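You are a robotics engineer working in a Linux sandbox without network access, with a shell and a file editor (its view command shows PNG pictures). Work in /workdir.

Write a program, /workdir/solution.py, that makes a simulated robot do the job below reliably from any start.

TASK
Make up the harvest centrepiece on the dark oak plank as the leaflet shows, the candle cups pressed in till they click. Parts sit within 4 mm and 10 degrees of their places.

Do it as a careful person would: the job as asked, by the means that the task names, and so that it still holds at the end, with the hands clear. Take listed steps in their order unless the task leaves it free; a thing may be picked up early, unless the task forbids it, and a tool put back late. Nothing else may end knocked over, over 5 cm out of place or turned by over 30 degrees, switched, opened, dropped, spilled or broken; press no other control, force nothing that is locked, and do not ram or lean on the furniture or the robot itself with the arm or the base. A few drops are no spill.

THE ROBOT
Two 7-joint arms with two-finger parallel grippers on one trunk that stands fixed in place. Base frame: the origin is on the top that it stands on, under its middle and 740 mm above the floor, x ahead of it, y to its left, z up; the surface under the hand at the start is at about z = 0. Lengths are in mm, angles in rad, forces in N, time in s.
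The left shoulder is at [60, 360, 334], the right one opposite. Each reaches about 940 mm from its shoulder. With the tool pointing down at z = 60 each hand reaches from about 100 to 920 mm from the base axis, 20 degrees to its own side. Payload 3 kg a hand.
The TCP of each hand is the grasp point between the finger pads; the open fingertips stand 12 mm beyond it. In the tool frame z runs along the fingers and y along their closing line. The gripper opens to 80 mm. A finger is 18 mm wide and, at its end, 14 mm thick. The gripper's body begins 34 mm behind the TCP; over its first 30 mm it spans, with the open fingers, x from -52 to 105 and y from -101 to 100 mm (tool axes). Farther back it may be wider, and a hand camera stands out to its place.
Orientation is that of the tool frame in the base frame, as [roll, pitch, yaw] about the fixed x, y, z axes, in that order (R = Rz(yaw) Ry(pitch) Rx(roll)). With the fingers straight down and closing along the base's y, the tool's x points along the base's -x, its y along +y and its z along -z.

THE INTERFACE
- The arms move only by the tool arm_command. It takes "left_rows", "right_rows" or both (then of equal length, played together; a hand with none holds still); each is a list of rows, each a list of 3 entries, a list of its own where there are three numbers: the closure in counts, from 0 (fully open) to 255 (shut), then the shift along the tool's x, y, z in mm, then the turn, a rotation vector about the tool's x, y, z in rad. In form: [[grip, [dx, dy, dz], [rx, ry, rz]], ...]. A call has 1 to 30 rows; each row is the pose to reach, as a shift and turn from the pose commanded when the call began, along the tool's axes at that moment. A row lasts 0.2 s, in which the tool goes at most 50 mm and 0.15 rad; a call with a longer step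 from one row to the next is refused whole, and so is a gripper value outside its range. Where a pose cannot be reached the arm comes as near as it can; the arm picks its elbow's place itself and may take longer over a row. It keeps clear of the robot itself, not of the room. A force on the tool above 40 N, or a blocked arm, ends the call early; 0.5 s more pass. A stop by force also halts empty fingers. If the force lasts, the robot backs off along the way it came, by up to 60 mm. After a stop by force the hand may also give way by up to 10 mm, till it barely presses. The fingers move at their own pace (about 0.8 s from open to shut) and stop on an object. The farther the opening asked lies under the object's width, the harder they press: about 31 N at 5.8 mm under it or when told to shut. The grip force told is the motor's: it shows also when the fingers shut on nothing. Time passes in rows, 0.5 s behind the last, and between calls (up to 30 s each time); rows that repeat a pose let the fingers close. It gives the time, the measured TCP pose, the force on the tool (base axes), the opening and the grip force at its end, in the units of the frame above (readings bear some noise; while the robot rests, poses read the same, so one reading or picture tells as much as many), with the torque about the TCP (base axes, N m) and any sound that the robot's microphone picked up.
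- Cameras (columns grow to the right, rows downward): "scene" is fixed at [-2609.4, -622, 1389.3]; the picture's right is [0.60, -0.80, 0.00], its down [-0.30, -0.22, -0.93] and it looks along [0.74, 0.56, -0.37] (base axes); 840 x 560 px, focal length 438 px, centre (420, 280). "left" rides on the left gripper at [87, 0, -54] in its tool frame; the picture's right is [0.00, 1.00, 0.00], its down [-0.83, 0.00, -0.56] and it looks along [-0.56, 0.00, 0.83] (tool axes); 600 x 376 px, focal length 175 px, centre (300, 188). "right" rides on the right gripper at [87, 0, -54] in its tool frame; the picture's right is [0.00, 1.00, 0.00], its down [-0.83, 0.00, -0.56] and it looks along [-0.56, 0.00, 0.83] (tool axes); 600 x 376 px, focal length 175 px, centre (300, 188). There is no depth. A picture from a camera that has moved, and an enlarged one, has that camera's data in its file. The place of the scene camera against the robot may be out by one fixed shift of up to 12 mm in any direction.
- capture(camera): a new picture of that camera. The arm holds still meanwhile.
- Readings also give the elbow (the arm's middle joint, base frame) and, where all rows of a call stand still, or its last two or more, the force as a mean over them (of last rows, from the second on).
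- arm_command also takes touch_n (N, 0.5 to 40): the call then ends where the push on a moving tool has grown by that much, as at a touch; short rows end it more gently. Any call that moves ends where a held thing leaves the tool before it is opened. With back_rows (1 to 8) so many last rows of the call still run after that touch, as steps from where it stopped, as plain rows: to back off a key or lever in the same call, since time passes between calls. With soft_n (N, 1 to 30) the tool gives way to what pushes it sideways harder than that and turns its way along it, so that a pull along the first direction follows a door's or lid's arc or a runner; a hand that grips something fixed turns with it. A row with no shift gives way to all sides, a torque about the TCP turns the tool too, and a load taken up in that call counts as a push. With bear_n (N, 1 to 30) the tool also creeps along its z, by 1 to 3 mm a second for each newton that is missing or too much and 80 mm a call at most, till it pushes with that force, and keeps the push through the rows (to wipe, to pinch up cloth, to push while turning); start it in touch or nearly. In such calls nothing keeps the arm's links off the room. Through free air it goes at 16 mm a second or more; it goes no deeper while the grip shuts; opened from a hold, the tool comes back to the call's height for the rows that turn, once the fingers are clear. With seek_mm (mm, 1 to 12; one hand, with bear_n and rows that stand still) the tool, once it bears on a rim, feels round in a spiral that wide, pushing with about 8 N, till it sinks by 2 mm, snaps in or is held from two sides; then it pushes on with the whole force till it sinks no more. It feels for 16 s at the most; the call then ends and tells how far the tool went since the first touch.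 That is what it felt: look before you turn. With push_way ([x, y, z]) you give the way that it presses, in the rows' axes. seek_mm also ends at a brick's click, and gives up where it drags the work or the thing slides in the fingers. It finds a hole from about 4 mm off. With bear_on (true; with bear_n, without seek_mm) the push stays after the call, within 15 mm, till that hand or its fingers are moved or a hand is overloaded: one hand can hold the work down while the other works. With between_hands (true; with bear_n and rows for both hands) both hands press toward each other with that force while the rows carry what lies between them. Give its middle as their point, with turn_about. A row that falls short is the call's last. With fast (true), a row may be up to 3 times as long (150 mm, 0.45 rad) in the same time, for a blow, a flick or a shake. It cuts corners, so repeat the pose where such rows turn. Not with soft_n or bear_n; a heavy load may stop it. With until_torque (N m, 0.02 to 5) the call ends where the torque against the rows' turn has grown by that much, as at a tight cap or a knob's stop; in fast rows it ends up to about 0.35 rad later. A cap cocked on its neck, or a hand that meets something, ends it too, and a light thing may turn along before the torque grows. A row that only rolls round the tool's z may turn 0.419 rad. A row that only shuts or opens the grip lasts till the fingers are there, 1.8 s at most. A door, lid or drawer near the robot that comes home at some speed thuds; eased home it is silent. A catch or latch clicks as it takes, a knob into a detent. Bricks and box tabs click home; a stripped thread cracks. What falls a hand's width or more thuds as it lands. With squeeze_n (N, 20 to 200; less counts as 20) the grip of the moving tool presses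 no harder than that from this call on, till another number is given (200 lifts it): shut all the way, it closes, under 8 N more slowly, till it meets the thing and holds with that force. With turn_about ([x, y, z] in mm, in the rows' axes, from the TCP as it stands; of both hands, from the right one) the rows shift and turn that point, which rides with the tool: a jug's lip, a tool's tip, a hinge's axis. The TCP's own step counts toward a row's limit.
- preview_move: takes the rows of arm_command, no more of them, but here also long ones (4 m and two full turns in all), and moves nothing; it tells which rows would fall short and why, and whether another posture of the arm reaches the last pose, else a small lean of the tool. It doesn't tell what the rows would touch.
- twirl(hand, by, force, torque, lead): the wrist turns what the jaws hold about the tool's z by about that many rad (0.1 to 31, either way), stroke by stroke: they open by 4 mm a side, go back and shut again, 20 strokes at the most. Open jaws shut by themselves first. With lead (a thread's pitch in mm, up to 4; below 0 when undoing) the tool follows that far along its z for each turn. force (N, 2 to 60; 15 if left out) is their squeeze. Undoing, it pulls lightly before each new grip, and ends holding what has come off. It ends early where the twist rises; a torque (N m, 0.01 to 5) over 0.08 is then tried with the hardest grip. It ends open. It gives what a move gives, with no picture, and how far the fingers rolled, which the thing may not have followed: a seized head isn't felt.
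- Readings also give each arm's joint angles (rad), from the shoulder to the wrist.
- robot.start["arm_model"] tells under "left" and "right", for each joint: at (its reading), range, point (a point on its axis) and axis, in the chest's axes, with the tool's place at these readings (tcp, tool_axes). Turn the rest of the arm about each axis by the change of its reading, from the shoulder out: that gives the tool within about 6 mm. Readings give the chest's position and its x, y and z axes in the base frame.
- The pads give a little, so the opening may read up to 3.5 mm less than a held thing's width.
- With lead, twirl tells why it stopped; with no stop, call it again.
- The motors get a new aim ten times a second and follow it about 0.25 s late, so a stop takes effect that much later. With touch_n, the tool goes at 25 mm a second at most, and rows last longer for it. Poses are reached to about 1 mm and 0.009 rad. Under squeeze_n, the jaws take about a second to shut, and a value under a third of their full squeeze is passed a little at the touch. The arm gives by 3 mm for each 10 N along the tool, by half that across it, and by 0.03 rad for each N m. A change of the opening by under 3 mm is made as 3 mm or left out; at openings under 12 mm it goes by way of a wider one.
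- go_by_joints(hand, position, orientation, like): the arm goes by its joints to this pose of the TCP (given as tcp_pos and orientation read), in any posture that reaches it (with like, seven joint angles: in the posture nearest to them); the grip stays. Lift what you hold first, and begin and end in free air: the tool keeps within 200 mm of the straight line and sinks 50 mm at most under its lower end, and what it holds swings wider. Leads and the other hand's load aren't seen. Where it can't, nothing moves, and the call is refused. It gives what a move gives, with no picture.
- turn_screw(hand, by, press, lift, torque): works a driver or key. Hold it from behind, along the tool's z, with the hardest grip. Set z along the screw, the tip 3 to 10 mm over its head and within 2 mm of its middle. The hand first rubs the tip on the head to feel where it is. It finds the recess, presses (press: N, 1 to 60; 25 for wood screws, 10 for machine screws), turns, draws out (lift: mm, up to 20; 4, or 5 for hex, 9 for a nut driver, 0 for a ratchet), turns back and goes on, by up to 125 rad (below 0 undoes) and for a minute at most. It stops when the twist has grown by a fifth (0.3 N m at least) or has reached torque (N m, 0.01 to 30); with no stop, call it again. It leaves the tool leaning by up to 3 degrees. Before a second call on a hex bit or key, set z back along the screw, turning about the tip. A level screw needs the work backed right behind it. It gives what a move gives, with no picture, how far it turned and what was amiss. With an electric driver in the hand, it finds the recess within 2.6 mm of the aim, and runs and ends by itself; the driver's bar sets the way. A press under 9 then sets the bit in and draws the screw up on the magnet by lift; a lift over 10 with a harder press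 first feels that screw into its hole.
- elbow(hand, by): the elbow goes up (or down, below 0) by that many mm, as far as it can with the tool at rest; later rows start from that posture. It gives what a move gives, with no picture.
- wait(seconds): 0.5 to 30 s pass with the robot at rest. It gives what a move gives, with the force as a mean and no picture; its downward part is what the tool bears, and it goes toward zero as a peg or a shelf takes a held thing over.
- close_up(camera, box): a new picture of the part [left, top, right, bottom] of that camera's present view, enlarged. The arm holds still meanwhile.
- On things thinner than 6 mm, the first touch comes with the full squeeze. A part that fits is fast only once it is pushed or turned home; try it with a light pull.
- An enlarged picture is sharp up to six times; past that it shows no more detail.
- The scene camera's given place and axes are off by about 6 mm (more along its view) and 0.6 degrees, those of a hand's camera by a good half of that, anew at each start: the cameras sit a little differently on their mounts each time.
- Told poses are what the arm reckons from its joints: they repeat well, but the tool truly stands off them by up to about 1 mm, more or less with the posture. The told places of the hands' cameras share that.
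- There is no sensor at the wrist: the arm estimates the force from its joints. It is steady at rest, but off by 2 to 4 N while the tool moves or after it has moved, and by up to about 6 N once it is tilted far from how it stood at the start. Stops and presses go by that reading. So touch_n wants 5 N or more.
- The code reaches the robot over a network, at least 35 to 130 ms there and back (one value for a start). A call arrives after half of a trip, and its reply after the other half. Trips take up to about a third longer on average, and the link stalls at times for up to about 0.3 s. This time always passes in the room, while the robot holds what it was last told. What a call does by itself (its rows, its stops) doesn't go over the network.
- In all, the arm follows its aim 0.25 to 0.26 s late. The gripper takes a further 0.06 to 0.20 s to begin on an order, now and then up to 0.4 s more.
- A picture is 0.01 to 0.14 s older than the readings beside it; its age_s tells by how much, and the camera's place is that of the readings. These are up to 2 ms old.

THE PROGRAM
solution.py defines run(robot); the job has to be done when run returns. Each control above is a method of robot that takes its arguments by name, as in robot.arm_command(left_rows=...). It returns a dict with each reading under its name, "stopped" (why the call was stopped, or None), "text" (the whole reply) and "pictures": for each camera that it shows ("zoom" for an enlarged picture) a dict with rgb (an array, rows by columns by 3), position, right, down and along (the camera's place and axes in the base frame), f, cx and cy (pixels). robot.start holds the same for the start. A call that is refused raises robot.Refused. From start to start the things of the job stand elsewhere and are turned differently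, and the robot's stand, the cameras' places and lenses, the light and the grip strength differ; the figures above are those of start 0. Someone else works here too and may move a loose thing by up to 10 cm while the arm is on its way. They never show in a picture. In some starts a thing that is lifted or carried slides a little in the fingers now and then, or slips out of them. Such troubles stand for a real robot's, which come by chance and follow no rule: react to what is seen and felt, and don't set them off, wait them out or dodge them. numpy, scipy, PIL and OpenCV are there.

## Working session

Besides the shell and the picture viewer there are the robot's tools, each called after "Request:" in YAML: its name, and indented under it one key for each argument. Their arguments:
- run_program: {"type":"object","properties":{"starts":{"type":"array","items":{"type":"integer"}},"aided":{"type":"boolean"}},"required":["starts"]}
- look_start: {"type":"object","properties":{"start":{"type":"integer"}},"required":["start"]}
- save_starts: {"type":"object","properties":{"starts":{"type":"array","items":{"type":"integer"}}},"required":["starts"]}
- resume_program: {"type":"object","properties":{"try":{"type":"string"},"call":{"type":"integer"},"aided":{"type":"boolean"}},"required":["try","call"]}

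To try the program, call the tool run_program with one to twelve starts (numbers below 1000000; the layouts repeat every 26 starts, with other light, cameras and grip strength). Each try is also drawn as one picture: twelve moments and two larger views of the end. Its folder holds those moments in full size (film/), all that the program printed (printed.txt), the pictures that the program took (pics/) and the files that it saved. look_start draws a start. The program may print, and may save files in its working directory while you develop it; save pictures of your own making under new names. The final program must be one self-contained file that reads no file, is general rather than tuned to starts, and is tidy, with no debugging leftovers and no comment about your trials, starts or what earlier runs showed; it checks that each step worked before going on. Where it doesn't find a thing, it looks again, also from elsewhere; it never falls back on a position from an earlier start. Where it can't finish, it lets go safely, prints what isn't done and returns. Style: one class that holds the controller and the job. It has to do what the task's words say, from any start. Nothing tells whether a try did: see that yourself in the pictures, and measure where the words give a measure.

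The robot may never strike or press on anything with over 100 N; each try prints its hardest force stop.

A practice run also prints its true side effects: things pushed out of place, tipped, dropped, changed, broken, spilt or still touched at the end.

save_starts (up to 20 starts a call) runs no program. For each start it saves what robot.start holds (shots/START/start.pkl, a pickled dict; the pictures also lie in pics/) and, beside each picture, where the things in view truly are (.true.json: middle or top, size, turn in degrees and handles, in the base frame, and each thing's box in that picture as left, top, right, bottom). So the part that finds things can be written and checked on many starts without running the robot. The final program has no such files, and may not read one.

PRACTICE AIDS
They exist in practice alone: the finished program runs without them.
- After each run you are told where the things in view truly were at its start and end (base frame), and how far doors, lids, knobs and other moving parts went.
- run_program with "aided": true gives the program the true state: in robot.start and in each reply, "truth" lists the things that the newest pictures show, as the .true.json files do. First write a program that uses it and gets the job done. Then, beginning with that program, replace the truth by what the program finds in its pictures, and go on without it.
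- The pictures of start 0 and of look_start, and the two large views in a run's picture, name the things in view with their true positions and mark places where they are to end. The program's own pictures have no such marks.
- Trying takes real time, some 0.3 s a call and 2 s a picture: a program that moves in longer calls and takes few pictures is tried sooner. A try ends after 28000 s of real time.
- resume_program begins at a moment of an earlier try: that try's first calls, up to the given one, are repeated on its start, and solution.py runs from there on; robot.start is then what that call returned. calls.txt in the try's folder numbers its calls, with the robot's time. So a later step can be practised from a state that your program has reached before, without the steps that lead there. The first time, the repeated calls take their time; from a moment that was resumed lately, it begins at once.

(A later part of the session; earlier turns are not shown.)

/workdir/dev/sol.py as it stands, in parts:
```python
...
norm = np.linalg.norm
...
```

Request:
run_program:
  starts: [66,72,75,76,77,79,80,82,83,85,88,89]

```text
start 66: the program ran to its end; ended at 2065 s after 1121 calls; force stops 0; side effects: none; picture: runs/051_start66/film.png
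truly, at the start (base frame, mm): oak plank middle [345.0, 101.0, 23.0], turned -80.0 degrees; short candle middle [366.0, 477.0, 63.0], turned -94.0 degrees; tall candle middle [371.0, 551.0, 83.0], turned -94.0 degrees; short candle middle [360.0, 402.0, 63.0], turned -94.0 degrees; white gourd middle [236.0, -372.0, 30.0], turned 129.0 degrees; orange gourd middle [458.0, -174.0, 28.0], turned -68.0 degrees; green gourd middle [284.0, -29.0, 28.0], turned -177.0 degrees; striped gourd middle [472.0, -239.0, 26.0], turned 23.0 degrees; heather posy middle [568.0, -276.0, 14.0], turned 41.0 degrees; heather posy middle [143.0, -101.0, 14.0], turned -41.0 degrees; candle cup middle [420.0, 332.0, 21.0], turned -11.0 degrees; centrepiece leaflet middle [586.0, 217.0, 133.0], turned -93.0 degrees; candle block middle [331.0, 479.0, 17.0], turned -94.0 degrees; gourd block middle [325.0, -235.0, 17.0], turned -90.0 degrees
truly, at the end (base frame, mm): oak plank middle [345.0, 101.0, 23.0], turned -80.0 degrees; short candle middle [397.0, -22.0, 107.0], turned 156.0 degrees; tall candle middle [373.0, 106.0, 126.0], turned -178.0 degrees; short candle middle [350.0, 234.0, 106.0], turned -23.0 degrees; white gourd middle [295.0, 219.0, 53.0], turned -141.0 degrees; orange gourd middle [309.0, 138.0, 51.0], turned -174.0 degrees; green gourd middle [324.0, 54.0, 57.0], turned -98.0 degrees; striped gourd middle [339.0, -27.0, 54.0], turned 149.0 degrees; heather posy middle [386.0, 41.0, 81.0], turned 94.0 degrees; heather posy middle [364.0, 175.0, 81.0], turned 119.0 degrees; candle cup middle [396.0, -22.0, 51.0], turned 176.0 degrees; candle cup middle [373.0, 106.0, 50.0], turned -139.0 degrees; candle cup middle [350.0, 234.0, 50.0], turned -6.0 degrees
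Looking again: the green gourd is not where it was.
Looking again: the green gourd is not where it was.
Looking again: the green gourd is not where it was.
Looking again: the striped gourd is not where it was.

start 72: the program ran to its end; ended at 1869 s after 1042 calls; force stops 0; side effects: none; picture: runs/051_start72/film.png
truly, at the start (base frame, mm): oak plank middle [250.0, 205.0, 23.0], turned 7.0 degrees; short candle middle [402.0, 479.0, 63.0], turned -78.0 degrees; tall candle middle [386.0, 552.0, 83.0], turned -78.0 degrees; short candle middle [418.0, 406.0, 63.0], turned -78.0 degrees; white gourd middle [422.0, -335.0, 30.0], turned -31.0 degrees; orange gourd middle [190.0, -211.0, 17.0], turned -8.0 degrees; green gourd middle [425.0, -145.0, 24.0], turned -135.0 degrees; striped gourd middle [199.0, -81.0, 31.0], turned -124.0 degrees; heather posy middle [202.0, -138.0, 14.0], turned 157.0 degrees; heather posy middle [362.0, 41.0, 14.0], turned -48.0 degrees; candle cup middle [400.0, 643.0, 20.0], turned 165.0 degrees; candle cup middle [225.0, 459.0, 21.0], turned 51.0 degrees; candle cup middle [477.0, 412.0, 21.0], turned -20.0 degrees; candle block middle [368.0, 472.0, 17.0], turned -78.0 degrees; centrepiece leaflet middle [628.0, 269.0, 133.0], turned -93.0 degrees
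truly, at the end (base frame, mm): oak plank middle [250.0, 205.0, 23.0], turned 7.0 degrees; short candle middle [375.0, 249.0, 106.0], turned -112.0 degrees; tall candle middle [247.0, 233.0, 127.0], turned -92.0 degrees; short candle middle [117.0, 217.0, 107.0], turned -70.0 degrees; white gourd middle [130.0, 160.0, 53.0], turned -89.0 degrees; orange gourd middle [212.0, 171.0, 51.0], turned -56.0 degrees; green gourd middle [294.0, 182.0, 57.0], turned 46.0 degrees; striped gourd middle [377.0, 191.0, 54.0], turned -175.0 degrees; heather posy middle [308.0, 240.0, 81.0], turned 94.0 degrees; heather posy middle [182.0, 229.0, 81.0], turned -137.0 degrees; candle cup middle [375.0, 250.0, 50.0], turned -70.0 degrees; candle cup middle [117.0, 217.0, 51.0], turned -91.0 degrees; candle cup middle [246.0, 233.0, 51.0], turned -89.0 degrees
Looking again: the green gourd is not where it was.
Looking again: the green gourd is not in the fingers.

start 75: the program ran to its end; ended at 1878 s after 1012 calls; force stops 0; side effects: none; picture: runs/051_start75/film.png
truly, at the start (base frame, mm): oak plank middle [269.0, -200.0, 23.0], turned 104.0 degrees; short candle middle [318.0, 125.0, 63.0], turned -109.0 degrees; tall candle middle [343.0, 196.0, 83.0], turned -109.0 degrees; short candle middle [294.0, 54.0, 63.0], turned -109.0 degrees; white gourd middle [124.0, -509.0, 24.0], turned -48.0 degrees; orange gourd middle [396.0, -523.0, 23.0], turned -38.0 degrees; green gourd middle [440.0, -195.0, 20.0], turned 11.0 degrees; striped gourd middle [436.0, -359.0, 31.0], turned 38.0 degrees; heather posy middle [457.0, -681.0, 14.0], turned 105.0 degrees; heather posy middle [278.0, -423.0, 36.0], turned -74.0 degrees; candle cup middle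 [456.0, 51.0, 21.0], turned -125.0 degrees; candle cup middle [464.0, -130.0, 21.0], turned 91.0 degrees; candle cup middle [185.0, 102.0, 17.0], turned 29.0 degrees; gourd block middle [258.0, -554.0, 17.0], turned -93.0 degrees; centrepiece leaflet middle [615.0, -251.0, 133.0], turned -92.0 degrees; candle block middle [285.0, 136.0, 17.0], turned -109.0 degrees
truly, at the end (base frame, mm): oak plank middle [269.0, -200.0, 23.0], turned 104.0 degrees; short candle middle [210.0, -81.0, 106.0], turned 53.0 degrees; tall candle middle [242.0, -207.0, 126.0], turned -1.0 degrees; short candle middle [274.0, -334.0, 107.0], turned 77.0 degrees; white gourd middle [329.0, -314.0, 53.0], turned -75.0 degrees; orange gourd middle [308.0, -233.0, 51.0], turned 50.0 degrees; green gourd middle [288.0, -152.0, 58.0], turned -170.0 degrees; striped gourd middle [268.0, -71.0, 54.0], turned 154.0 degrees; heather posy middle [223.0, -149.0, 81.0], turned -31.0 degrees; heather posy middle [255.0, -273.0, 81.0], turned -159.0 degrees; candle cup middle [210.0, -81.0, 50.0], turned 174.0 degrees; candle cup middle [274.0, -333.0, 51.0], turned -30.0 degrees; candle cup middle [242.0, -207.0, 50.0], turned 43.0 degrees
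Looking again: the candle cup is not where it was.

start 76: the program ran to its end; ended at 1745 s after 929 calls; force stops 0; side effects: none; picture: runs/051_start76/film.png
truly, at the start (base frame, mm): oak plank middle [332.0, 126.0, 23.0], turned -90.0 degrees; short candle middle [404.0, 455.0, 63.0], turned -113.0 degrees; tall candle middle [433.0, 524.0, 83.0], turned -113.0 degrees; short candle middle [376.0, 386.0, 63.0], turned -113.0 degrees; green gourd middle [460.0, -242.0, 28.0], turned -22.0 degrees; heather posy middle [463.0, -120.0, 14.0], turned 16.0 degrees; candle cup middle [456.0, 165.0, 21.0], turned -163.0 degrees; centrepiece leaflet middle [638.0, 10.0, 133.0], turned -94.0 degrees; gourd block middle [325.0, -235.0, 17.0], turned -90.0 degrees; candle block middle [372.0, 469.0, 17.0], turned -113.0 degrees
truly, at the end (base frame, mm): oak plank middle [332.0, 126.0, 23.0], turned -89.0 degrees; short candle middle [362.0, -3.0, 107.0], turned 144.0 degrees; tall candle middle [360.0, 126.0, 127.0], turned -172.0 degrees; short candle middle [359.0, 256.0, 106.0], turned -26.0 degrees; white gourd middle [302.0, 250.0, 53.0], turned 55.0 degrees; orange gourd middle [302.0, 167.0, 51.0], turned 168.0 degrees; green gourd middle [303.0, 84.0, 58.0], turned 172.0 degrees; striped gourd middle [303.0, 1.0, 54.0], turned -158.0 degrees; heather posy middle [360.0, 192.0, 81.0], turned -80.0 degrees; heather posy middle [364.0, 59.0, 81.0], turned 105.0 degrees; candle cup middle [361.0, -4.0, 51.0], turned -69.0 degrees; candle cup middle [360.0, 126.0, 51.0], turned 123.0 degrees; candle cup middle [359.0, 256.0, 50.0], turned -23.0 degrees
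Looking again: the candle cup is not where it was.

start 77: the program ran to its end; ended at 1557 s after 847 calls; force stops 0; side effects: none; picture: runs/051_start77/film.png
truly, at the start (base frame, mm): oak plank middle [286.0, -39.0, 23.0], turned -172.0 degrees; tall candle middle [291.0, 297.0, 83.0], turned -95.0 degrees; white gourd middle [437.0, -449.0, 30.0], turned -159.0 degrees; green gourd middle [487.0, -351.0, 28.0], turned -160.0 degrees; striped gourd middle [313.0, -575.0, 31.0], turned -13.0 degrees; heather posy middle [151.0, -595.0, 14.0], turned -162.0 degrees; heather posy middle [491.0, -541.0, 14.0], turned 16.0 degrees; candle cup middle [429.0, 262.0, 21.0], turned -137.0 degrees; centrepiece leaflet middle [617.0, -80.0, 133.0], turned -83.0 degrees; gourd block middle [325.0, -435.0, 17.0], turned -90.0 degrees
truly, at the end (base frame, mm): oak plank middle [286.0, -39.0, 23.0], turned -172.0 degrees; short candle middle [161.0, -86.0, 107.0], turned 55.0 degrees; tall candle middle [290.0, -66.0, 126.0], turned 69.0 degrees; short candle middle [418.0, -49.0, 107.0], turned -139.0 degrees; white gourd middle [405.0, 8.0, 53.0], turned -111.0 degrees; orange gourd middle [323.0, -3.0, 51.0], turned -116.0 degrees; green gourd middle [240.0, -16.0, 58.0], turned 30.0 degrees; striped gourd middle [158.0, -28.0, 54.0], turned -163.0 degrees; heather posy middle [226.0, -77.0, 81.0], turned -155.0 degrees; heather posy middle [359.0, -61.0, 81.0], turned 58.0 degrees; candle cup middle [418.0, -48.0, 51.0], turned 0.0 degrees; candle cup middle [290.0, -67.0, 50.0], turned -76.0 degrees; candle cup middle [161.0, -86.0, 51.0], turned -27.0 degrees

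start 79: the program ran to its end; ended at 1566 s after 848 calls; force stops 0; side effects: none; picture: runs/051_start79/film.png
truly, at the start (base frame, mm): oak plank middle [292.0, -54.0, 23.0], turned -147.0 degrees; short candle middle [360.0, 230.0, 63.0], turned -90.0 degrees; short candle middle [360.0, 155.0, 63.0], turned -90.0 degrees; white gourd middle [438.0, -447.0, 30.0], turned -67.0 degrees; green gourd middle [302.0, -571.0, 29.0], turned -169.0 degrees; striped gourd middle [429.0, -250.0, 31.0], turned -22.0 degrees; heather posy middle [204.0, -454.0, 14.0], turned -20.0 degrees; heather posy middle [552.0, -407.0, 14.0], turned -52.0 degrees; candle cup middle [397.0, 380.0, 21.0], turned 10.0 degrees; candle cup middle [197.0, 237.0, 21.0], turned 18.0 degrees; centrepiece leaflet middle [630.0, -54.0, 133.0], turned -90.0 degrees; gourd block middle [325.0, -435.0, 17.0], turned -90.0 degrees; candle block middle [325.0, 230.0, 17.0], turned -90.0 degrees
truly, at the end (base frame, mm): oak plank middle [292.0, -54.0, 23.0], turned -147.0 degrees; short candle middle [199.0, -150.0, 106.0], turned 137.0 degrees; tall candle middle [307.0, -78.0, 127.0], turned 54.0 degrees; short candle middle [416.0, -7.0, 107.0], turned 5.0 degrees; white gourd middle [380.0, 39.0, 53.0], turned 9.0 degrees; orange gourd middle [311.0, -6.0, 51.0], turned -114.0 degrees; green gourd middle [241.0, -52.0, 58.0], turned -123.0 degrees; striped gourd middle [171.0, -98.0, 54.0], turned 26.0 degrees; heather posy middle [252.0, -114.0, 81.0], turned 23.0 degrees; heather posy middle [362.0, -43.0, 81.0], turned 139.0 degrees; candle cup middle [199.0, -149.0, 50.0], turned 51.0 degrees; candle cup middle [416.0, -7.0, 51.0], turned -4.0 degrees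; candle cup middle [307.0, -78.0, 51.0], turned 112.0 degrees

start 80: the program ran to its end; ended at 1968 s after 1021 calls; force stops 0; side effects: none; picture: runs/051_start80/film.png
truly, at the start (base frame, mm): oak plank middle [296.0, 225.0, 23.0], turned -90.0 degrees; short candle middle [385.0, 578.0, 63.0], turned -78.0 degrees; tall candle middle [370.0, 652.0, 83.0], turned -78.0 degrees; short candle middle [400.0, 505.0, 63.0], turned -78.0 degrees; white gourd middle [200.0, -251.0, 30.0], turned 84.0 degrees; orange gourd middle [186.0, 215.0, 28.0], turned -61.0 degrees; green gourd middle [182.0, -67.0, 29.0], turned 6.0 degrees; heather posy middle [104.0, -63.0, 14.0], turned 2.0 degrees; heather posy middle [438.0, 23.0, 14.0], turned 54.0 degrees; candle cup middle [243.0, 679.0, 21.0], turned -38.0 degrees; candle cup middle [232.0, 577.0, 21.0], turned -169.0 degrees; candle cup middle [471.0, 468.0, 21.0], turned -127.0 degrees; candle block middle [351.0, 571.0, 17.0], turned -78.0 degrees; centrepiece leaflet middle [631.0, 153.0, 133.0], turned -89.0 degrees; gourd block middle [325.0, -135.0, 17.0], turned -90.0 degrees
truly, at the end (base frame, mm): oak plank middle [296.0, 225.0, 23.0], turned -90.0 degrees; short candle middle [325.0, 93.0, 107.0], turned -157.0 degrees; tall candle middle [324.0, 224.0, 126.0], turned -85.0 degrees; short candle middle [323.0, 355.0, 106.0], turned -21.0 degrees; white gourd middle [265.0, 350.0, 53.0], turned 141.0 degrees; orange gourd middle [266.0, 266.0, 51.0], turned 150.0 degrees; green gourd middle [266.0, 182.0, 58.0], turned 14.0 degrees; striped gourd middle [267.0, 100.0, 54.0], turned 131.0 degrees; heather posy middle [320.0, 158.0, 81.0], turned 45.0 degrees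; heather posy middle [320.0, 286.0, 81.0], turned -58.0 degrees; candle cup middle [325.0, 95.0, 51.0], turned -70.0 degrees; candle cup middle [324.0, 225.0, 50.0], turned -152.0 degrees; candle cup middle [323.0, 355.0, 50.0], turned -123.0 degrees; corner post middle [430.0, -704.0, 42.0], turned 0.0 degrees; price slate middle [305.0, -625.0, 39.0], turned -90.0 degrees
Looking again: the candle cup is not where it was.

start 82: the program ran to its end; ended at 1630 s after 885 calls; force stops 0; side effects: none; picture: runs/051_start82/film.png
truly, at the start (base frame, mm): oak plank middle [309.0, 193.0, 23.0], turned -134.0 degrees; short candle middle [329.0, 493.0, 63.0], turned -92.0 degrees; tall candle middle [332.0, 568.0, 83.0], turned -92.0 degrees; short candle middle [327.0, 418.0, 63.0], turned -92.0 degrees; white gourd middle [462.0, -198.0, 30.0], turned -33.0 degrees; orange gourd middle [376.0, -42.0, 17.0], turned 177.0 degrees; striped gourd middle [442.0, -318.0, 31.0], turned 35.0 degrees; candle cup middle [456.0, 450.0, 21.0], turned -43.0 degrees; candle cup middle [321.0, 649.0, 21.0], turned -144.0 degrees; candle cup middle [451.0, 558.0, 21.0], turned -38.0 degrees; centrepiece leaflet middle [632.0, 197.0, 133.0], turned -91.0 degrees; candle block middle [294.0, 494.0, 17.0], turned -92.0 degrees; gourd block middle [325.0, -185.0, 17.0], turned -90.0 degrees
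truly, at the end (base frame, mm): oak plank middle [309.0, 193.0, 23.0], turned -134.0 degrees; short candle middle [238.0, 80.0, 107.0], turned 168.0 degrees; tall candle middle [329.0, 173.0, 127.0], turned -131.0 degrees; short candle middle [419.0, 266.0, 106.0], turned -20.0 degrees; white gourd middle [374.0, 304.0, 53.0], turned 39.0 degrees; orange gourd middle [316.0, 243.0, 51.0], turned 72.0 degrees; green gourd middle [259.0, 184.0, 58.0], turned 45.0 degrees; striped gourd middle [200.0, 124.0, 54.0], turned -120.0 degrees; heather posy middle [373.0, 215.0, 81.0], turned -146.0 degrees; heather posy middle [280.0, 125.0, 81.0], turned -72.0 degrees; candle cup middle [420.0, 266.0, 50.0], turned -71.0 degrees; candle cup middle [238.0, 80.0, 51.0], turned 87.0 degrees; candle cup middle [329.0, 173.0, 51.0], turned -41.0 degrees

start 83: the program ran to its end; ended at 1842 s after 884 calls; force stops 0; side effects: none; picture: runs/051_start83/film.png
truly, at the start (base frame, mm): oak plank middle [291.0, 160.0, 23.0], turned -148.0 degrees; short candle middle [242.0, 536.0, 63.0], turned -72.0 degrees; tall candle middle [219.0, 607.0, 83.0], turned -72.0 degrees; short candle middle [266.0, 465.0, 63.0], turned -72.0 degrees; white gourd middle [521.0, -275.0, 30.0], turned 129.0 degrees; orange gourd middle [461.0, -79.0, 28.0], turned -104.0 degrees; green gourd middle [158.0, 12.0, 29.0], turned -40.0 degrees; striped gourd middle [185.0, -186.0, 31.0], turned 17.0 degrees; heather posy middle [271.0, -355.0, 14.0], turned -106.0 degrees; heather posy middle [544.0, -183.0, 14.0], turned 49.0 degrees; candle cup middle [430.0, 401.0, 21.0], turned 49.0 degrees; candle cup middle [105.0, 627.0, 21.0], turned 54.0 degrees; gourd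 block middle [325.0, -135.0, 17.0], turned -90.0 degrees; candle block middle [209.0, 525.0, 17.0], turned -72.0 degrees; centrepiece leaflet middle [611.0, 293.0, 133.0], turned -94.0 degrees
truly, at the end (base frame, mm): oak plank middle [291.0, 160.0, 23.0], turned -148.0 degrees; short candle middle [195.0, 67.0, 106.0], turned 129.0 degrees; tall candle middle [306.0, 135.0, 126.0], turned -136.0 degrees; short candle middle [416.0, 204.0, 106.0], turned -38.0 degrees; white gourd middle [381.0, 251.0, 53.0], turned 87.0 degrees; orange gourd middle [311.0, 208.0, 51.0], turned 148.0 degrees; green gourd middle [239.0, 163.0, 58.0], turned -24.0 degrees; striped gourd middle [169.0, 118.0, 54.0], turned 179.0 degrees; heather posy middle [253.0, 103.0, 81.0], turned 139.0 degrees; heather posy middle [361.0, 170.0, 81.0], turned -134.0 degrees; candle cup middle [416.0, 205.0, 50.0], turned -1.0 degrees; candle cup middle [306.0, 136.0, 50.0], turned 53.0 degrees; candle cup middle [195.0, 67.0, 50.0], turned -102.0 degrees; corner post middle [430.0, -704.0, 42.0], turned 0.0 degrees; price slate middle [305.0, -625.0, 39.0], turned -90.0 degrees

start 85: the program ran to its end; ended at 1630 s after 883 calls; force stops 0; side effects: none; picture: runs/051_start85/film.png
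truly, at the start (base frame, mm): oak plank middle [260.0, -50.0, 23.0], turned -90.0 degrees; short candle middle [323.0, 283.0, 63.0], turned -80.0 degrees; tall candle middle [310.0, 357.0, 83.0], turned -80.0 degrees; short candle middle [336.0, 209.0, 63.0], turned -80.0 degrees; white gourd middle [420.0, -453.0, 30.0], turned -95.0 degrees; orange gourd middle [147.0, -496.0, 28.0], turned -9.0 degrees; green gourd middle [264.0, -255.0, 20.0], turned 7.0 degrees; striped gourd middle [454.0, -298.0, 26.0], turned -160.0 degrees; heather posy middle [448.0, -57.0, 20.0], turned -76.0 degrees; heather posy middle [388.0, -166.0, 14.0], turned 48.0 degrees; candle cup middle [372.0, 163.0, 17.0], turned -167.0 degrees; candle cup middle [159.0, 246.0, 21.0], turned 32.0 degrees; centrepiece leaflet middle [597.0, -19.0, 133.0], turned -92.0 degrees; candle block middle [289.0, 277.0, 17.0], turned -80.0 degrees; gourd block middle [320.0, -397.0, 17.0], turned -89.0 degrees
truly, at the end (base frame, mm): oak plank middle [260.0, -50.0, 23.0], turned -90.0 degrees; short candle middle [288.0, -180.0, 107.0], turned -179.0 degrees; tall candle middle [288.0, -50.0, 127.0], turned -47.0 degrees; short candle middle [288.0, 80.0, 106.0], turned -34.0 degrees; white gourd middle [230.0, 75.0, 53.0], turned 106.0 degrees; orange gourd middle [230.0, -7.0, 51.0], turned -115.0 degrees; green gourd middle [230.0, -92.0, 58.0], turned -137.0 degrees; striped gourd middle [230.0, -175.0, 54.0], turned -68.0 degrees; heather posy middle [287.0, -111.0, 81.0], turned -75.0 degrees; heather posy middle [287.0, 19.0, 81.0], turned -75.0 degrees; candle cup middle [288.0, -180.0, 51.0], turned -44.0 degrees; candle cup middle [288.0, 80.0, 50.0], turned 91.0 degrees; candle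 cup middle [288.0, -50.0, 51.0], turned 114.0 degrees

start 88: the program ran to its end; ended at 1861 s after 1012 calls; force stops 0; side effects: none; picture: runs/051_start88/film.png
truly, at the start (base frame, mm): oak plank middle [248.0, -129.0, 23.0], turned 19.0 degrees; short candle middle [229.0, 124.0, 63.0], turned -108.0 degrees; tall candle middle [252.0, 195.0, 83.0], turned -108.0 degrees; short candle middle [206.0, 52.0, 63.0], turned -108.0 degrees; white gourd middle [281.0, -628.0, 23.0], turned 55.0 degrees; orange gourd middle [224.0, -365.0, 28.0], turned -83.0 degrees; green gourd middle [640.0, -520.0, 28.0], turned -134.0 degrees; striped gourd middle [434.0, -330.0, 31.0], turned 117.0 degrees; heather posy middle [391.0, -633.0, 14.0], turned 148.0 degrees; heather posy middle [576.0, -406.0, 14.0], turned -57.0 degrees; candle cup middle [320.0, 392.0, 21.0], turned -177.0 degrees; candle cup middle [359.0, 50.0, 21.0], turned 105.0 degrees; candle cup middle [84.0, 74.0, 21.0], turned 89.0 degrees; centrepiece leaflet middle [585.0, 14.0, 133.0], turned -78.0 degrees; gourd block middle [325.0, -435.0, 17.0], turned -90.0 degrees
truly, at the end (base frame, mm): oak plank middle [240.0, -95.0, 23.0], turned 13.0 degrees; short candle middle [361.0, -40.0, 106.0], turned 34.0 degrees; tall candle middle [235.0, -68.0, 127.0], turned -11.0 degrees; short candle middle [108.0, -96.0, 107.0], turned -44.0 degrees; white gourd middle [125.0, -151.0, 53.0], turned -164.0 degrees; orange gourd middle [206.0, -133.0, 51.0], turned -155.0 degrees; green gourd middle [288.0, -115.0, 58.0], turned -110.0 degrees; striped gourd middle [369.0, -97.0, 54.0], turned 33.0 degrees; heather posy middle [303.0, -57.0, 81.0], turned -92.0 degrees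; heather posy middle [167.0, -87.0, 81.0], turned -63.0 degrees; candle cup middle [361.0, -39.0, 50.0], turned -150.0 degrees; candle cup middle [234.0, -68.0, 51.0], turned -9.0 degrees; candle cup middle [107.0, -96.0, 51.0], turned 107.0 degrees
Looking again: the candle cup is not in the fingers.

start 89: the program ran to its end; ended at 2259 s after 1142 calls; force stops 0; side effects: none; picture: runs/051_start89/film.png
truly, at the start (base frame, mm): oak plank middle [266.0, 161.0, 23.0], turned -83.0 degrees; short candle middle [403.0, 523.0, 63.0], turned -94.0 degrees; tall candle middle [408.0, 598.0, 83.0], turned -94.0 degrees; short candle middle [398.0, 448.0, 63.0], turned -94.0 degrees; orange gourd middle [426.0, 27.0, 28.0], turned 87.0 degrees; green gourd middle [495.0, -361.0, 28.0], turned -174.0 degrees; striped gourd middle [445.0, -66.0, 31.0], turned 40.0 degrees; heather posy middle [480.0, -216.0, 14.0], turned -24.0 degrees; candle cup middle [408.0, 243.0, 21.0], turned 13.0 degrees; candle cup middle [454.0, 356.0, 21.0], turned -92.0 degrees; centrepiece leaflet middle [621.0, 148.0, 133.0], turned -90.0 degrees; candle block middle [368.0, 526.0, 17.0], turned -94.0 degrees; gourd block middle [315.0, -178.0, 17.0], turned -88.0 degrees
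truly, at the end (base frame, mm): oak plank middle [303.0, 165.0, 23.0], turned -91.0 degrees; short candle middle [328.0, 34.0, 106.0], turned -178.0 degrees; tall candle middle [330.0, 165.0, 126.0], turned -159.0 degrees; short candle middle [332.0, 294.0, 106.0], turned -14.0 degrees; white gourd middle [276.0, 290.0, 53.0], turned -70.0 degrees; orange gourd middle [274.0, 208.0, 51.0], turned -37.0 degrees; green gourd middle [273.0, 124.0, 58.0], turned -23.0 degrees; striped gourd middle [272.0, 41.0, 54.0], turned 60.0 degrees; heather posy middle [330.0, 95.0, 81.0], turned -166.0 degrees; candle cup middle [333.0, 294.0, 50.0], turned -116.0 degrees; candle cup middle [331.0, 164.0, 50.0], turned -74.0 degrees; candle cup middle [329.0, 34.0, 50.0], turned -120.0 degrees
Looking again: the candle cup is not where it was.
Looking again: the fingers didn't get round the white gourd.
Looking again: the fingers didn't get round the white gourd.
```

```bash
cd /workdir; python3 - <<'E'
import numpy as np
# plank cups (end holes) and posies: x,y,yaw  from run 051
R=[((396,-22),(350,234),[(386,41,94),(364,175,119)]),((375,250),(117,217),[(308,240,94),(182,229,-137)]),((210,-81),(274,-333),[(223,-149,-31),(255,-273,-159)]),
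((361,-4),(359,256),[(360,192,-80),(364,59,105)]),((418,-48),(161,-86),[(226,-77,-155),(359,-61,58)]),((199,-149),(416,-7),[(252,-114,23),(362,-43,139)]),
((325,95),(323,355),[(320,158,45),(320,286,-58)]),((420,266),(238,80),[(373,215,-146),(280,125,-72)]),((416,205),(195,67),[(253,103,139),(361,170,-134)]),
((288,-180),(288,80),[(287,-111,-75),(287,19,-75)]),((361,-39),(107,-96),[(303,-57,-92),(167,-87,-63)])]
L=[]
for a,b,ps in R:
    a,b=np.array(a,float),np.array(b,float); hs=[a+(b-a)*k for k in (.25,.75)]
    for x,y,w in ps:
        d=min((np.array([x,y])-h for h in hs),key=np.linalg.norm); w=np.radians(w)
        L.append([d[0]*np.cos(w)+d[1]*np.sin(w),-d[0]*np.sin(w)+d[1]*np.cos(w)])
L=np.array(L); print(L.round(1).tolist()); print(L.mean(0), np.linalg.norm(L,axis=1).round(1), np.linalg.norm(L-L.mean(0),axis=1).round(1))
E
sh dev/lg.sh 051_89 | grep -n "posy\|SETB\|shove\|white\|shut\|END" | cut -c1-150 | tail -50
```

```text
[[-1.1, -1.4], [3.2, -4.6], [-1.6, 2.6], [-2.9, -2.4], [0.0, -5.8], [3.9, 1.7], [-0.9, 0.7], [-2.8, -2.9], [-0.5, 0.8], [-0.2, -6.3], [-1.3, 0.0], [-0.5, 0.2], [-4.6, 1.8], [1.5, -5.1], [3.8, 2.9], [0.3, -3.8], [-1.1, -2.9], [0.2, 0.5], [-4.1, 0.1], [-4.1, 0.1], [3.6, 5.6], [3.1, -5.5]]
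[-0.28493693 -1.08116949] [1.8 5.6 3.1 3.8 5.8 4.2 1.1 4.  0.9 6.3 1.3 0.6 4.9 5.3 4.7 3.8 3.1 0.6
 4.1 4.1 6.7 6.3] [0.9 4.9 3.9 3.  4.8 5.  1.9 3.1 1.9 5.2 1.5 1.3 5.2 4.4 5.7 2.8 2.  1.7
 4.  4.  7.7 5.6]
23:shut 27.3 24.6 [0.17 -0.15 0.69] [-0.14 1.04 0.]
32:shut 28.1 28.7 [0.14 -0.35 0.1] [0.53 1.09 -0.29]
37:642 ===== heather posy 1 t 487.8 cpu 78.76
38:examine heather posy [493.97 -187.72 9.49] [-0.2 0.98 0.] tilt 81.82 fit 0.58 10
41:shut 14.8 20.4 [0.04 -0.15 0.12] [-0.9 1.03 3.23]
43:measured heather posy [-0. -0.46 0.3] 2.78 fit 0.53 open 14.8 sep 117 11
45:verify heather posy [-1.21 -2.05 0.37] 3.81 fit 0.48 12
46:745 ===== heather posy 3 t 612.6 cpu 88.05
47:examine heather posy [75.16 -201.26 9.44] [-1.07 0. -0.14] tilt 82.19 fit 0.64 13
50:shut 14.8 20.3 [0.24 -0.05 -0.4] [2.17 0.51 0.66]
52:measured heather posy [0.04 -3.91 -0.15] 5.18 fit 0.64 open 14.8 sep 53 14
54:verify heather posy [0.11 -1.41 0.37] 4.12 fit 0.5 15
59:shut 20.7 25.0 [0.27 -0.42 0.31] [0.57 0.86 -0.23]
69:shut 20.7 25.1 [0.19 0.09 0.1] [1.26 0.31 1.03]
78:shut 20.7 25.3 [-0.1 0.29 0.] [1.17 1.7 0.55]
83:1112 ===== white gourd 5 t 1017.7 cpu 111.74
84:examine white gourd [163.19 -248.72 19.33] [-0.04 0.04 -0.8] tilt 138.8 fit 0.85 25
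85:shove right [172.62 209.06 26.] [53.54 7.01 0.]
87:shoved [23.68 6.04 6.7] [-1.3 -0.1 1.7]
88:1153 ===== white gourd 5 t 1067.4 cpu 116.3
91:examine white gourd [163.34 -248.36 19.11] [-0.17 0.54 -0.37] tilt 138.48 fit 0.88 27
92:shove right [194.57 217.36 26.] [42.68 2.81 0.]
94:shoved [37.63 4.34 2.1] [-11.9 2.3 5.3]
95:1255 ===== white gourd 5 t 1170.5 cpu 132.8
98:examine white gourd [163.28 -248.4 19.28] [-0.01 -0.01 -0.82] tilt 139.27 fit 0.88 29
111:shut 63.6 0.0 [-8.24 2.49 76.91] [0. 1.9 -1.1]
112:1370 SETBACK the fingers didn't get round the white gourd
113:1370 ===== white gourd 5 t 1283.8 cpu 173.15
116:examine white gourd [163.13 -248.75 19.1] [-0.11 -0.2 -1.06] tilt 138.63 fit 0.86 31
122:shut 64.0 0.1 [-2.99 3.86 59.22] [-0.4 0.3 0.7]
124:1486 SETBACK the fingers didn't get round the white gourd
125:1486 ===== white gourd 5 t 1395.9 cpu 216.16
128:examine white gourd [163.02 -248.31 19.33] [0.06 0.19 -0.69] tilt 138.79 fit 0.88 33
134:shut 37.4 16.1 [-0.37 0.14 -0.57] [0.68 -1.22 -0.08]
136:1668 ===== white gourd 5 t 1544.8 cpu 265.1
137:examine white gourd [561.99 504.82 21.27] [8.96 16.66 -1.38] tilt 55.23 fit 0.67 34
140:shut 41.0 16.1 [-0.13 0.75 0.16] [0.18 0.35 -0.53]
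142:measured white gourd [-1.45 -0.68 -0.43] 1.4 fit 0.25 open 41.0 sep 65 35
147:measured white gourd [-1.16 -0.88 -1.25] 1.25 fit 0.12 open 41.0 sep 53 36
168:verify white gourd [0.34 -0.15 -0.04] 1.03 fit 0.73 37
173:shut 43.3 18.9 [0.14 -0.06 0.04] [-1.08 2.18 2.16]
183:shut 42.5 16.9 [-0.3 0.34 -0.01] [-0.22 1.44 3.09]
190:shut 42.1 18.9 [-0.36 -0.18 -0.] [-0.21 2.06 0.66]
196:shut 42.1 16.0 [-0.23 -0.33 -0.08] [0.34 1.25 1.97]
205:shut 42.5 19.7 [0.34 0.14 0.2] [-0.52 0.92 1.57]
213:final heather posy 0.07
215:verify heather posy [-1. -2.29 0.53] 4.91 fit 0.51 49
216:final heather posy 0.35
220:final white gourd 0.44
226:END 2259.4 cpu 404.41 [303.47 164.68 4.69]
```

View /workdir/runs/051_start89/film.png

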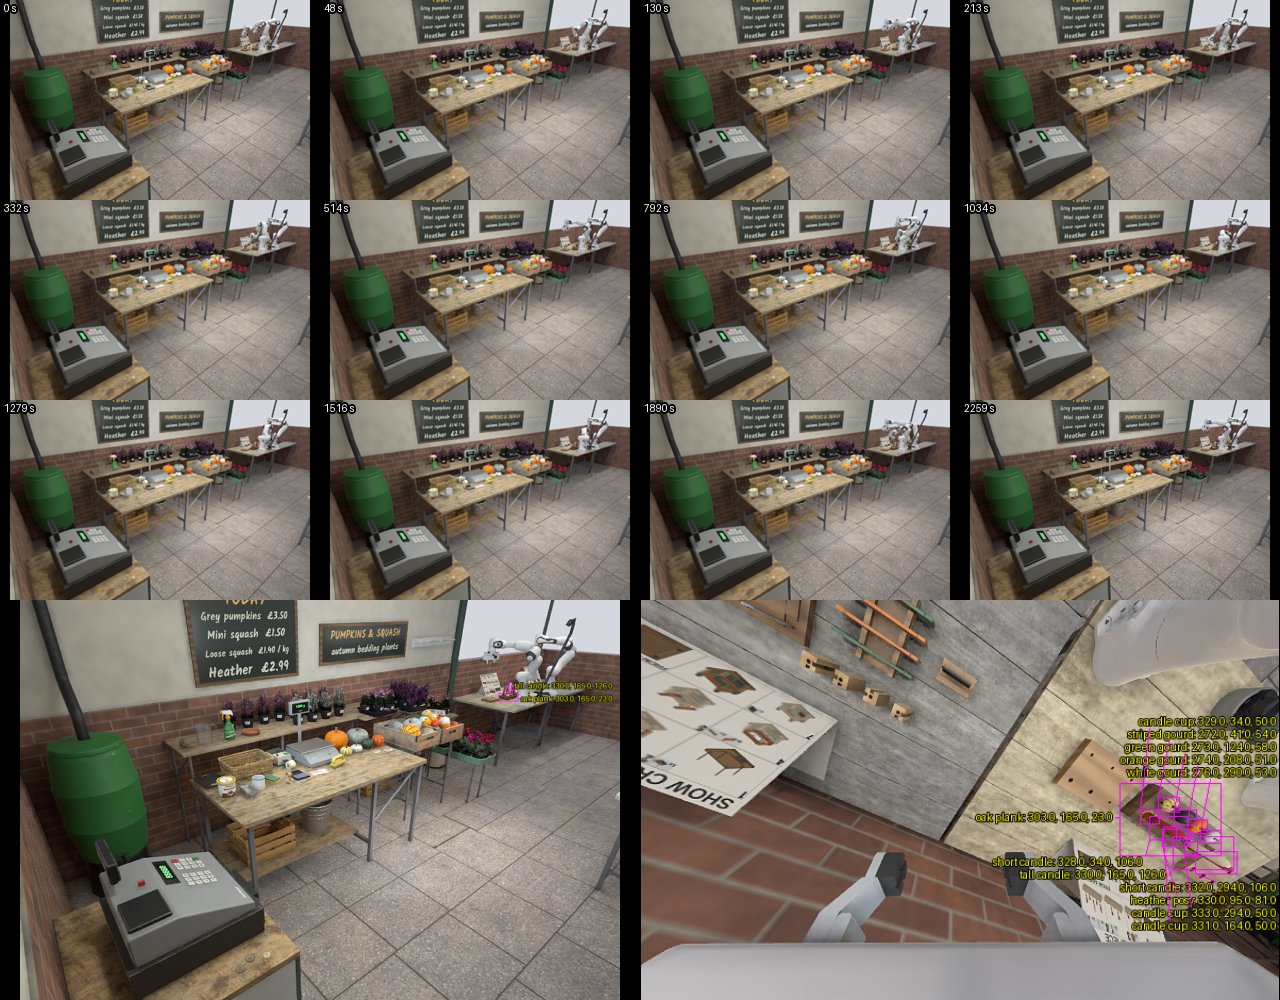

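```bash
cd /workdir && ls runs | tail -15 && wc -l src/*.py && cat src/20_things.py
```

```text
048_start73
049_start44
050_start66
051_start66
051_start72
051_start75
051_start76
051_start77
051_start79
051_start80
051_start82
051_start83
051_start85
051_start88
051_start89
  242 src/10_geometry.py
  117 src/20_things.py
  143 src/25_camera.py
  128 src/30_vision.py
  124 src/32_parts.py
  137 src/35_grasp.py
  240 src/40_motion.py
  258 src/50_look.py
  492 src/60_job.py
 1881 total
# ---------------------------------------------------------------- the kit

BOARDS = {"plank": (340, 120, 45), "gourd block": (224, 144, 34), "candle block": (216, 130, 34)}
HOLES = np.array([(x, 28, 45) for x in (-130, -65, 0, 65, 130)] + [(x, -30, 45) for x in (-125, -41.67, 41.67, 125)])
HOLE_RADII = (6.1, 6.8, 6.1, 6.8, 6.1, 3.2, 3.2, 3.2, 3.2)
PLANK_LEEWAY = 37  # how far the plank may be slid to make room at a hole
PLANK_SPREAD = 95  # how far from its middle the plank's weight bears, on average
CANDLE_SOCKETS = np.array([(x, 35, 8) for x in (-75, 0, 75)])
LEAFLET_LEAN = 0.47
LEAFLET_CORNERS = [(x, y, z) for x, z in ((0, 0), (134, 265), (193, 0)) for y in (-210, 210)]


def sort_of_part(name, pieces, middle, grips, mouth, seat):
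    """A turned shape, measured up its axis from the tip that goes into the plank.

    pieces: (colour, [(height, radius), ...]), each convex, in their order from the tip
    middle: the height of the bulk
    grips: (width, heights, skews in degrees) of the ways to hold it, the proper way first
    mouth, seat: the tip's level above the bench where it enters and where it is home
    """
    spin = np.linspace(0, 2 * np.pi, 20, endpoint=False)
    hulls = [np.array([(r * np.cos(a), r * np.sin(a), s) for s, r in profile for a in spin]) for _, profile in pieces]
    ends = np.cumsum([0] + [len(hull) for hull in hulls])
    return SimpleNamespace(name=name, family=name.split()[-1], pieces=pieces, middle=middle, grips=grips,
                           mouth=mouth, seat=seat, length=pieces[-1][1][-1][0], points=np.vstack(hulls),
                           spans=[slice(a, b) for a, b in zip(ends, ends[1:])])


def gourd(colour, radius, top, length, fullness):
    middle, half = (22 + top) / 2, (top - 22) / 2
    body = [(middle + half * k, radius * (0.3 + 0.7 * (1 - abs(k) ** fullness) ** (1 / fullness)))
            for k in np.sin(np.linspace(-np.pi / 2, np.pi / 2, 9))]
    pieces = [("pick", [(0, 1.2), (4.5, 2.75), (22, 2.75)]), (colour, body), ("stalk", [(top, 3.2), (length, 2.0)])]
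    grips = [(2 * radius, [middle], [0]), (2 * radius, [middle], [20, -20, 38, -38])]
    return sort_of_part(colour + " gourd", pieces, middle, grips, 45, 23)


def candle(name, colour, length):
    pieces = [(colour, [(0, 8.5), (3, 10.5), (length - 13, 10.5), (length - 1, 4)])]
    grips = [(21, [length - 28, length - 42], [0]), (21, np.linspace(20, length - 56, 4), [0])]
    return sort_of_part(name, pieces, length / 2, grips, 71, 51)


CUP = sort_of_part("candle cup", [("brass", [(0, 4.7), (2, 5.8), (16, 5.8)]),
                                  ("brass", [(16, 19), (18, 21), (19.5, 21)]),
                                  ("brass", [(19.5, 14), (42, 14.4)])],
                   28, [(28, [33, 35, 37], [0]), (28, [39], [0]), (11.6, [3, 6], [0])], 45, 29)
POSY = sort_of_part("heather posy", [("tube", [(0, 3), (5, 6.2), (48, 6.2)]), ("tube", [(48, 7.5), (55, 7.5)]),
                                     ("heather", [(55, 5), (85, 13), (110, 15), (122, 12)])],
                    28, [(15, [40, 48], [0]), (12.4, [14, 22, 30], [0])], 45, 20.5)
TALL, SHORT = candle("tall candle", "cream", 150), candle("short candle", "red", 110)
GOURDS = [gourd("white", 23, 49.5, 60, 2.2), gourd("orange", 23.3, 47, 57, 2.2),
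          gourd("green", 22, 62, 69, 2.2), gourd("striped", 23, 54, 62, 2.2)]

# The leaflet's steps: which sort of part goes to which of the plank's holes.
STEPS = [[(CUP, 0), (CUP, 2), (CUP, 4)], [(POSY, 1), (POSY, 3)], [(TALL, 2), (SHORT, 0), (SHORT, 4)],
         list(zip(GOURDS, (5, 6, 7, 8)))]


def middle_of(part):
    return part.tip + part.sort.middle * part.axis


def socket_level(part):
    """The level below which a loose part is hidden, as a candle is in its block."""
    return BOARDS["candle block"][2] if part.sort.family == "candle" and part.axis[2] > 0.95 else -np.inf


def moved(part, p, R):
    """A part given in a frame, in the base frame."""
    return SimpleNamespace(sort=part.sort, tip=p + R @ part.tip, axis=R @ part.axis)


def seen_from(part, p, R):
    return moved(part, -R.T @ p, R.T)


def part_points(sort, tip, axis):
    return sort.points @ frame_along(axis).T + tip


def part_solids(part):
    solids = []
    for _, profile in part.sort.pieces:
        low, high, radius = profile[0][0], profile[-1][0], max(r for _, r in profile)
        half = (radius, (high - low) / 2)
        solids.append(solid(part.tip + part.axis * (low + high) / 2, half, frame_along(part.axis),
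                            0.85 * min(half) * (len(profile) > 4)))
    return solids


def part_balls(part):
    heights, radii = np.array([ring for _, profile in part.sort.pieces for ring in profile]).T
    along = np.arange(4, part.sort.length, 14)
    return np.column_stack([part.tip + np.outer(along, part.axis), np.interp(along, heights, radii) + 1])


def on_board(place, points):
    return np.asarray(points, float) @ rot(2, place[2]).T + (place[0], place[1], 0)


def board_solid(name, place):
    half = np.array(BOARDS[name]) / 2
    return solid((place[0], place[1], half[2]), half, rot(2, place[2]))


def leaflet_solids(place):
    axes = rot(2, place[2]) @ rot(1, LEAFLET_LEAN)
    return [solid(on_board(place, (0, 0, 0)) + axes @ (10, 0, 148), (12, 213, 150), axes),
            solid(on_board(place, (160, 0, 130)), (40, 213, 130), rot(2, place[2]))]


def corners(box):
    half = box.half[[0, -2, -1]] + box.rounding
    return box.centre + (np.array(list(itertools.product((-1, 1), repeat=3))) * half) @ box.axes.T
```

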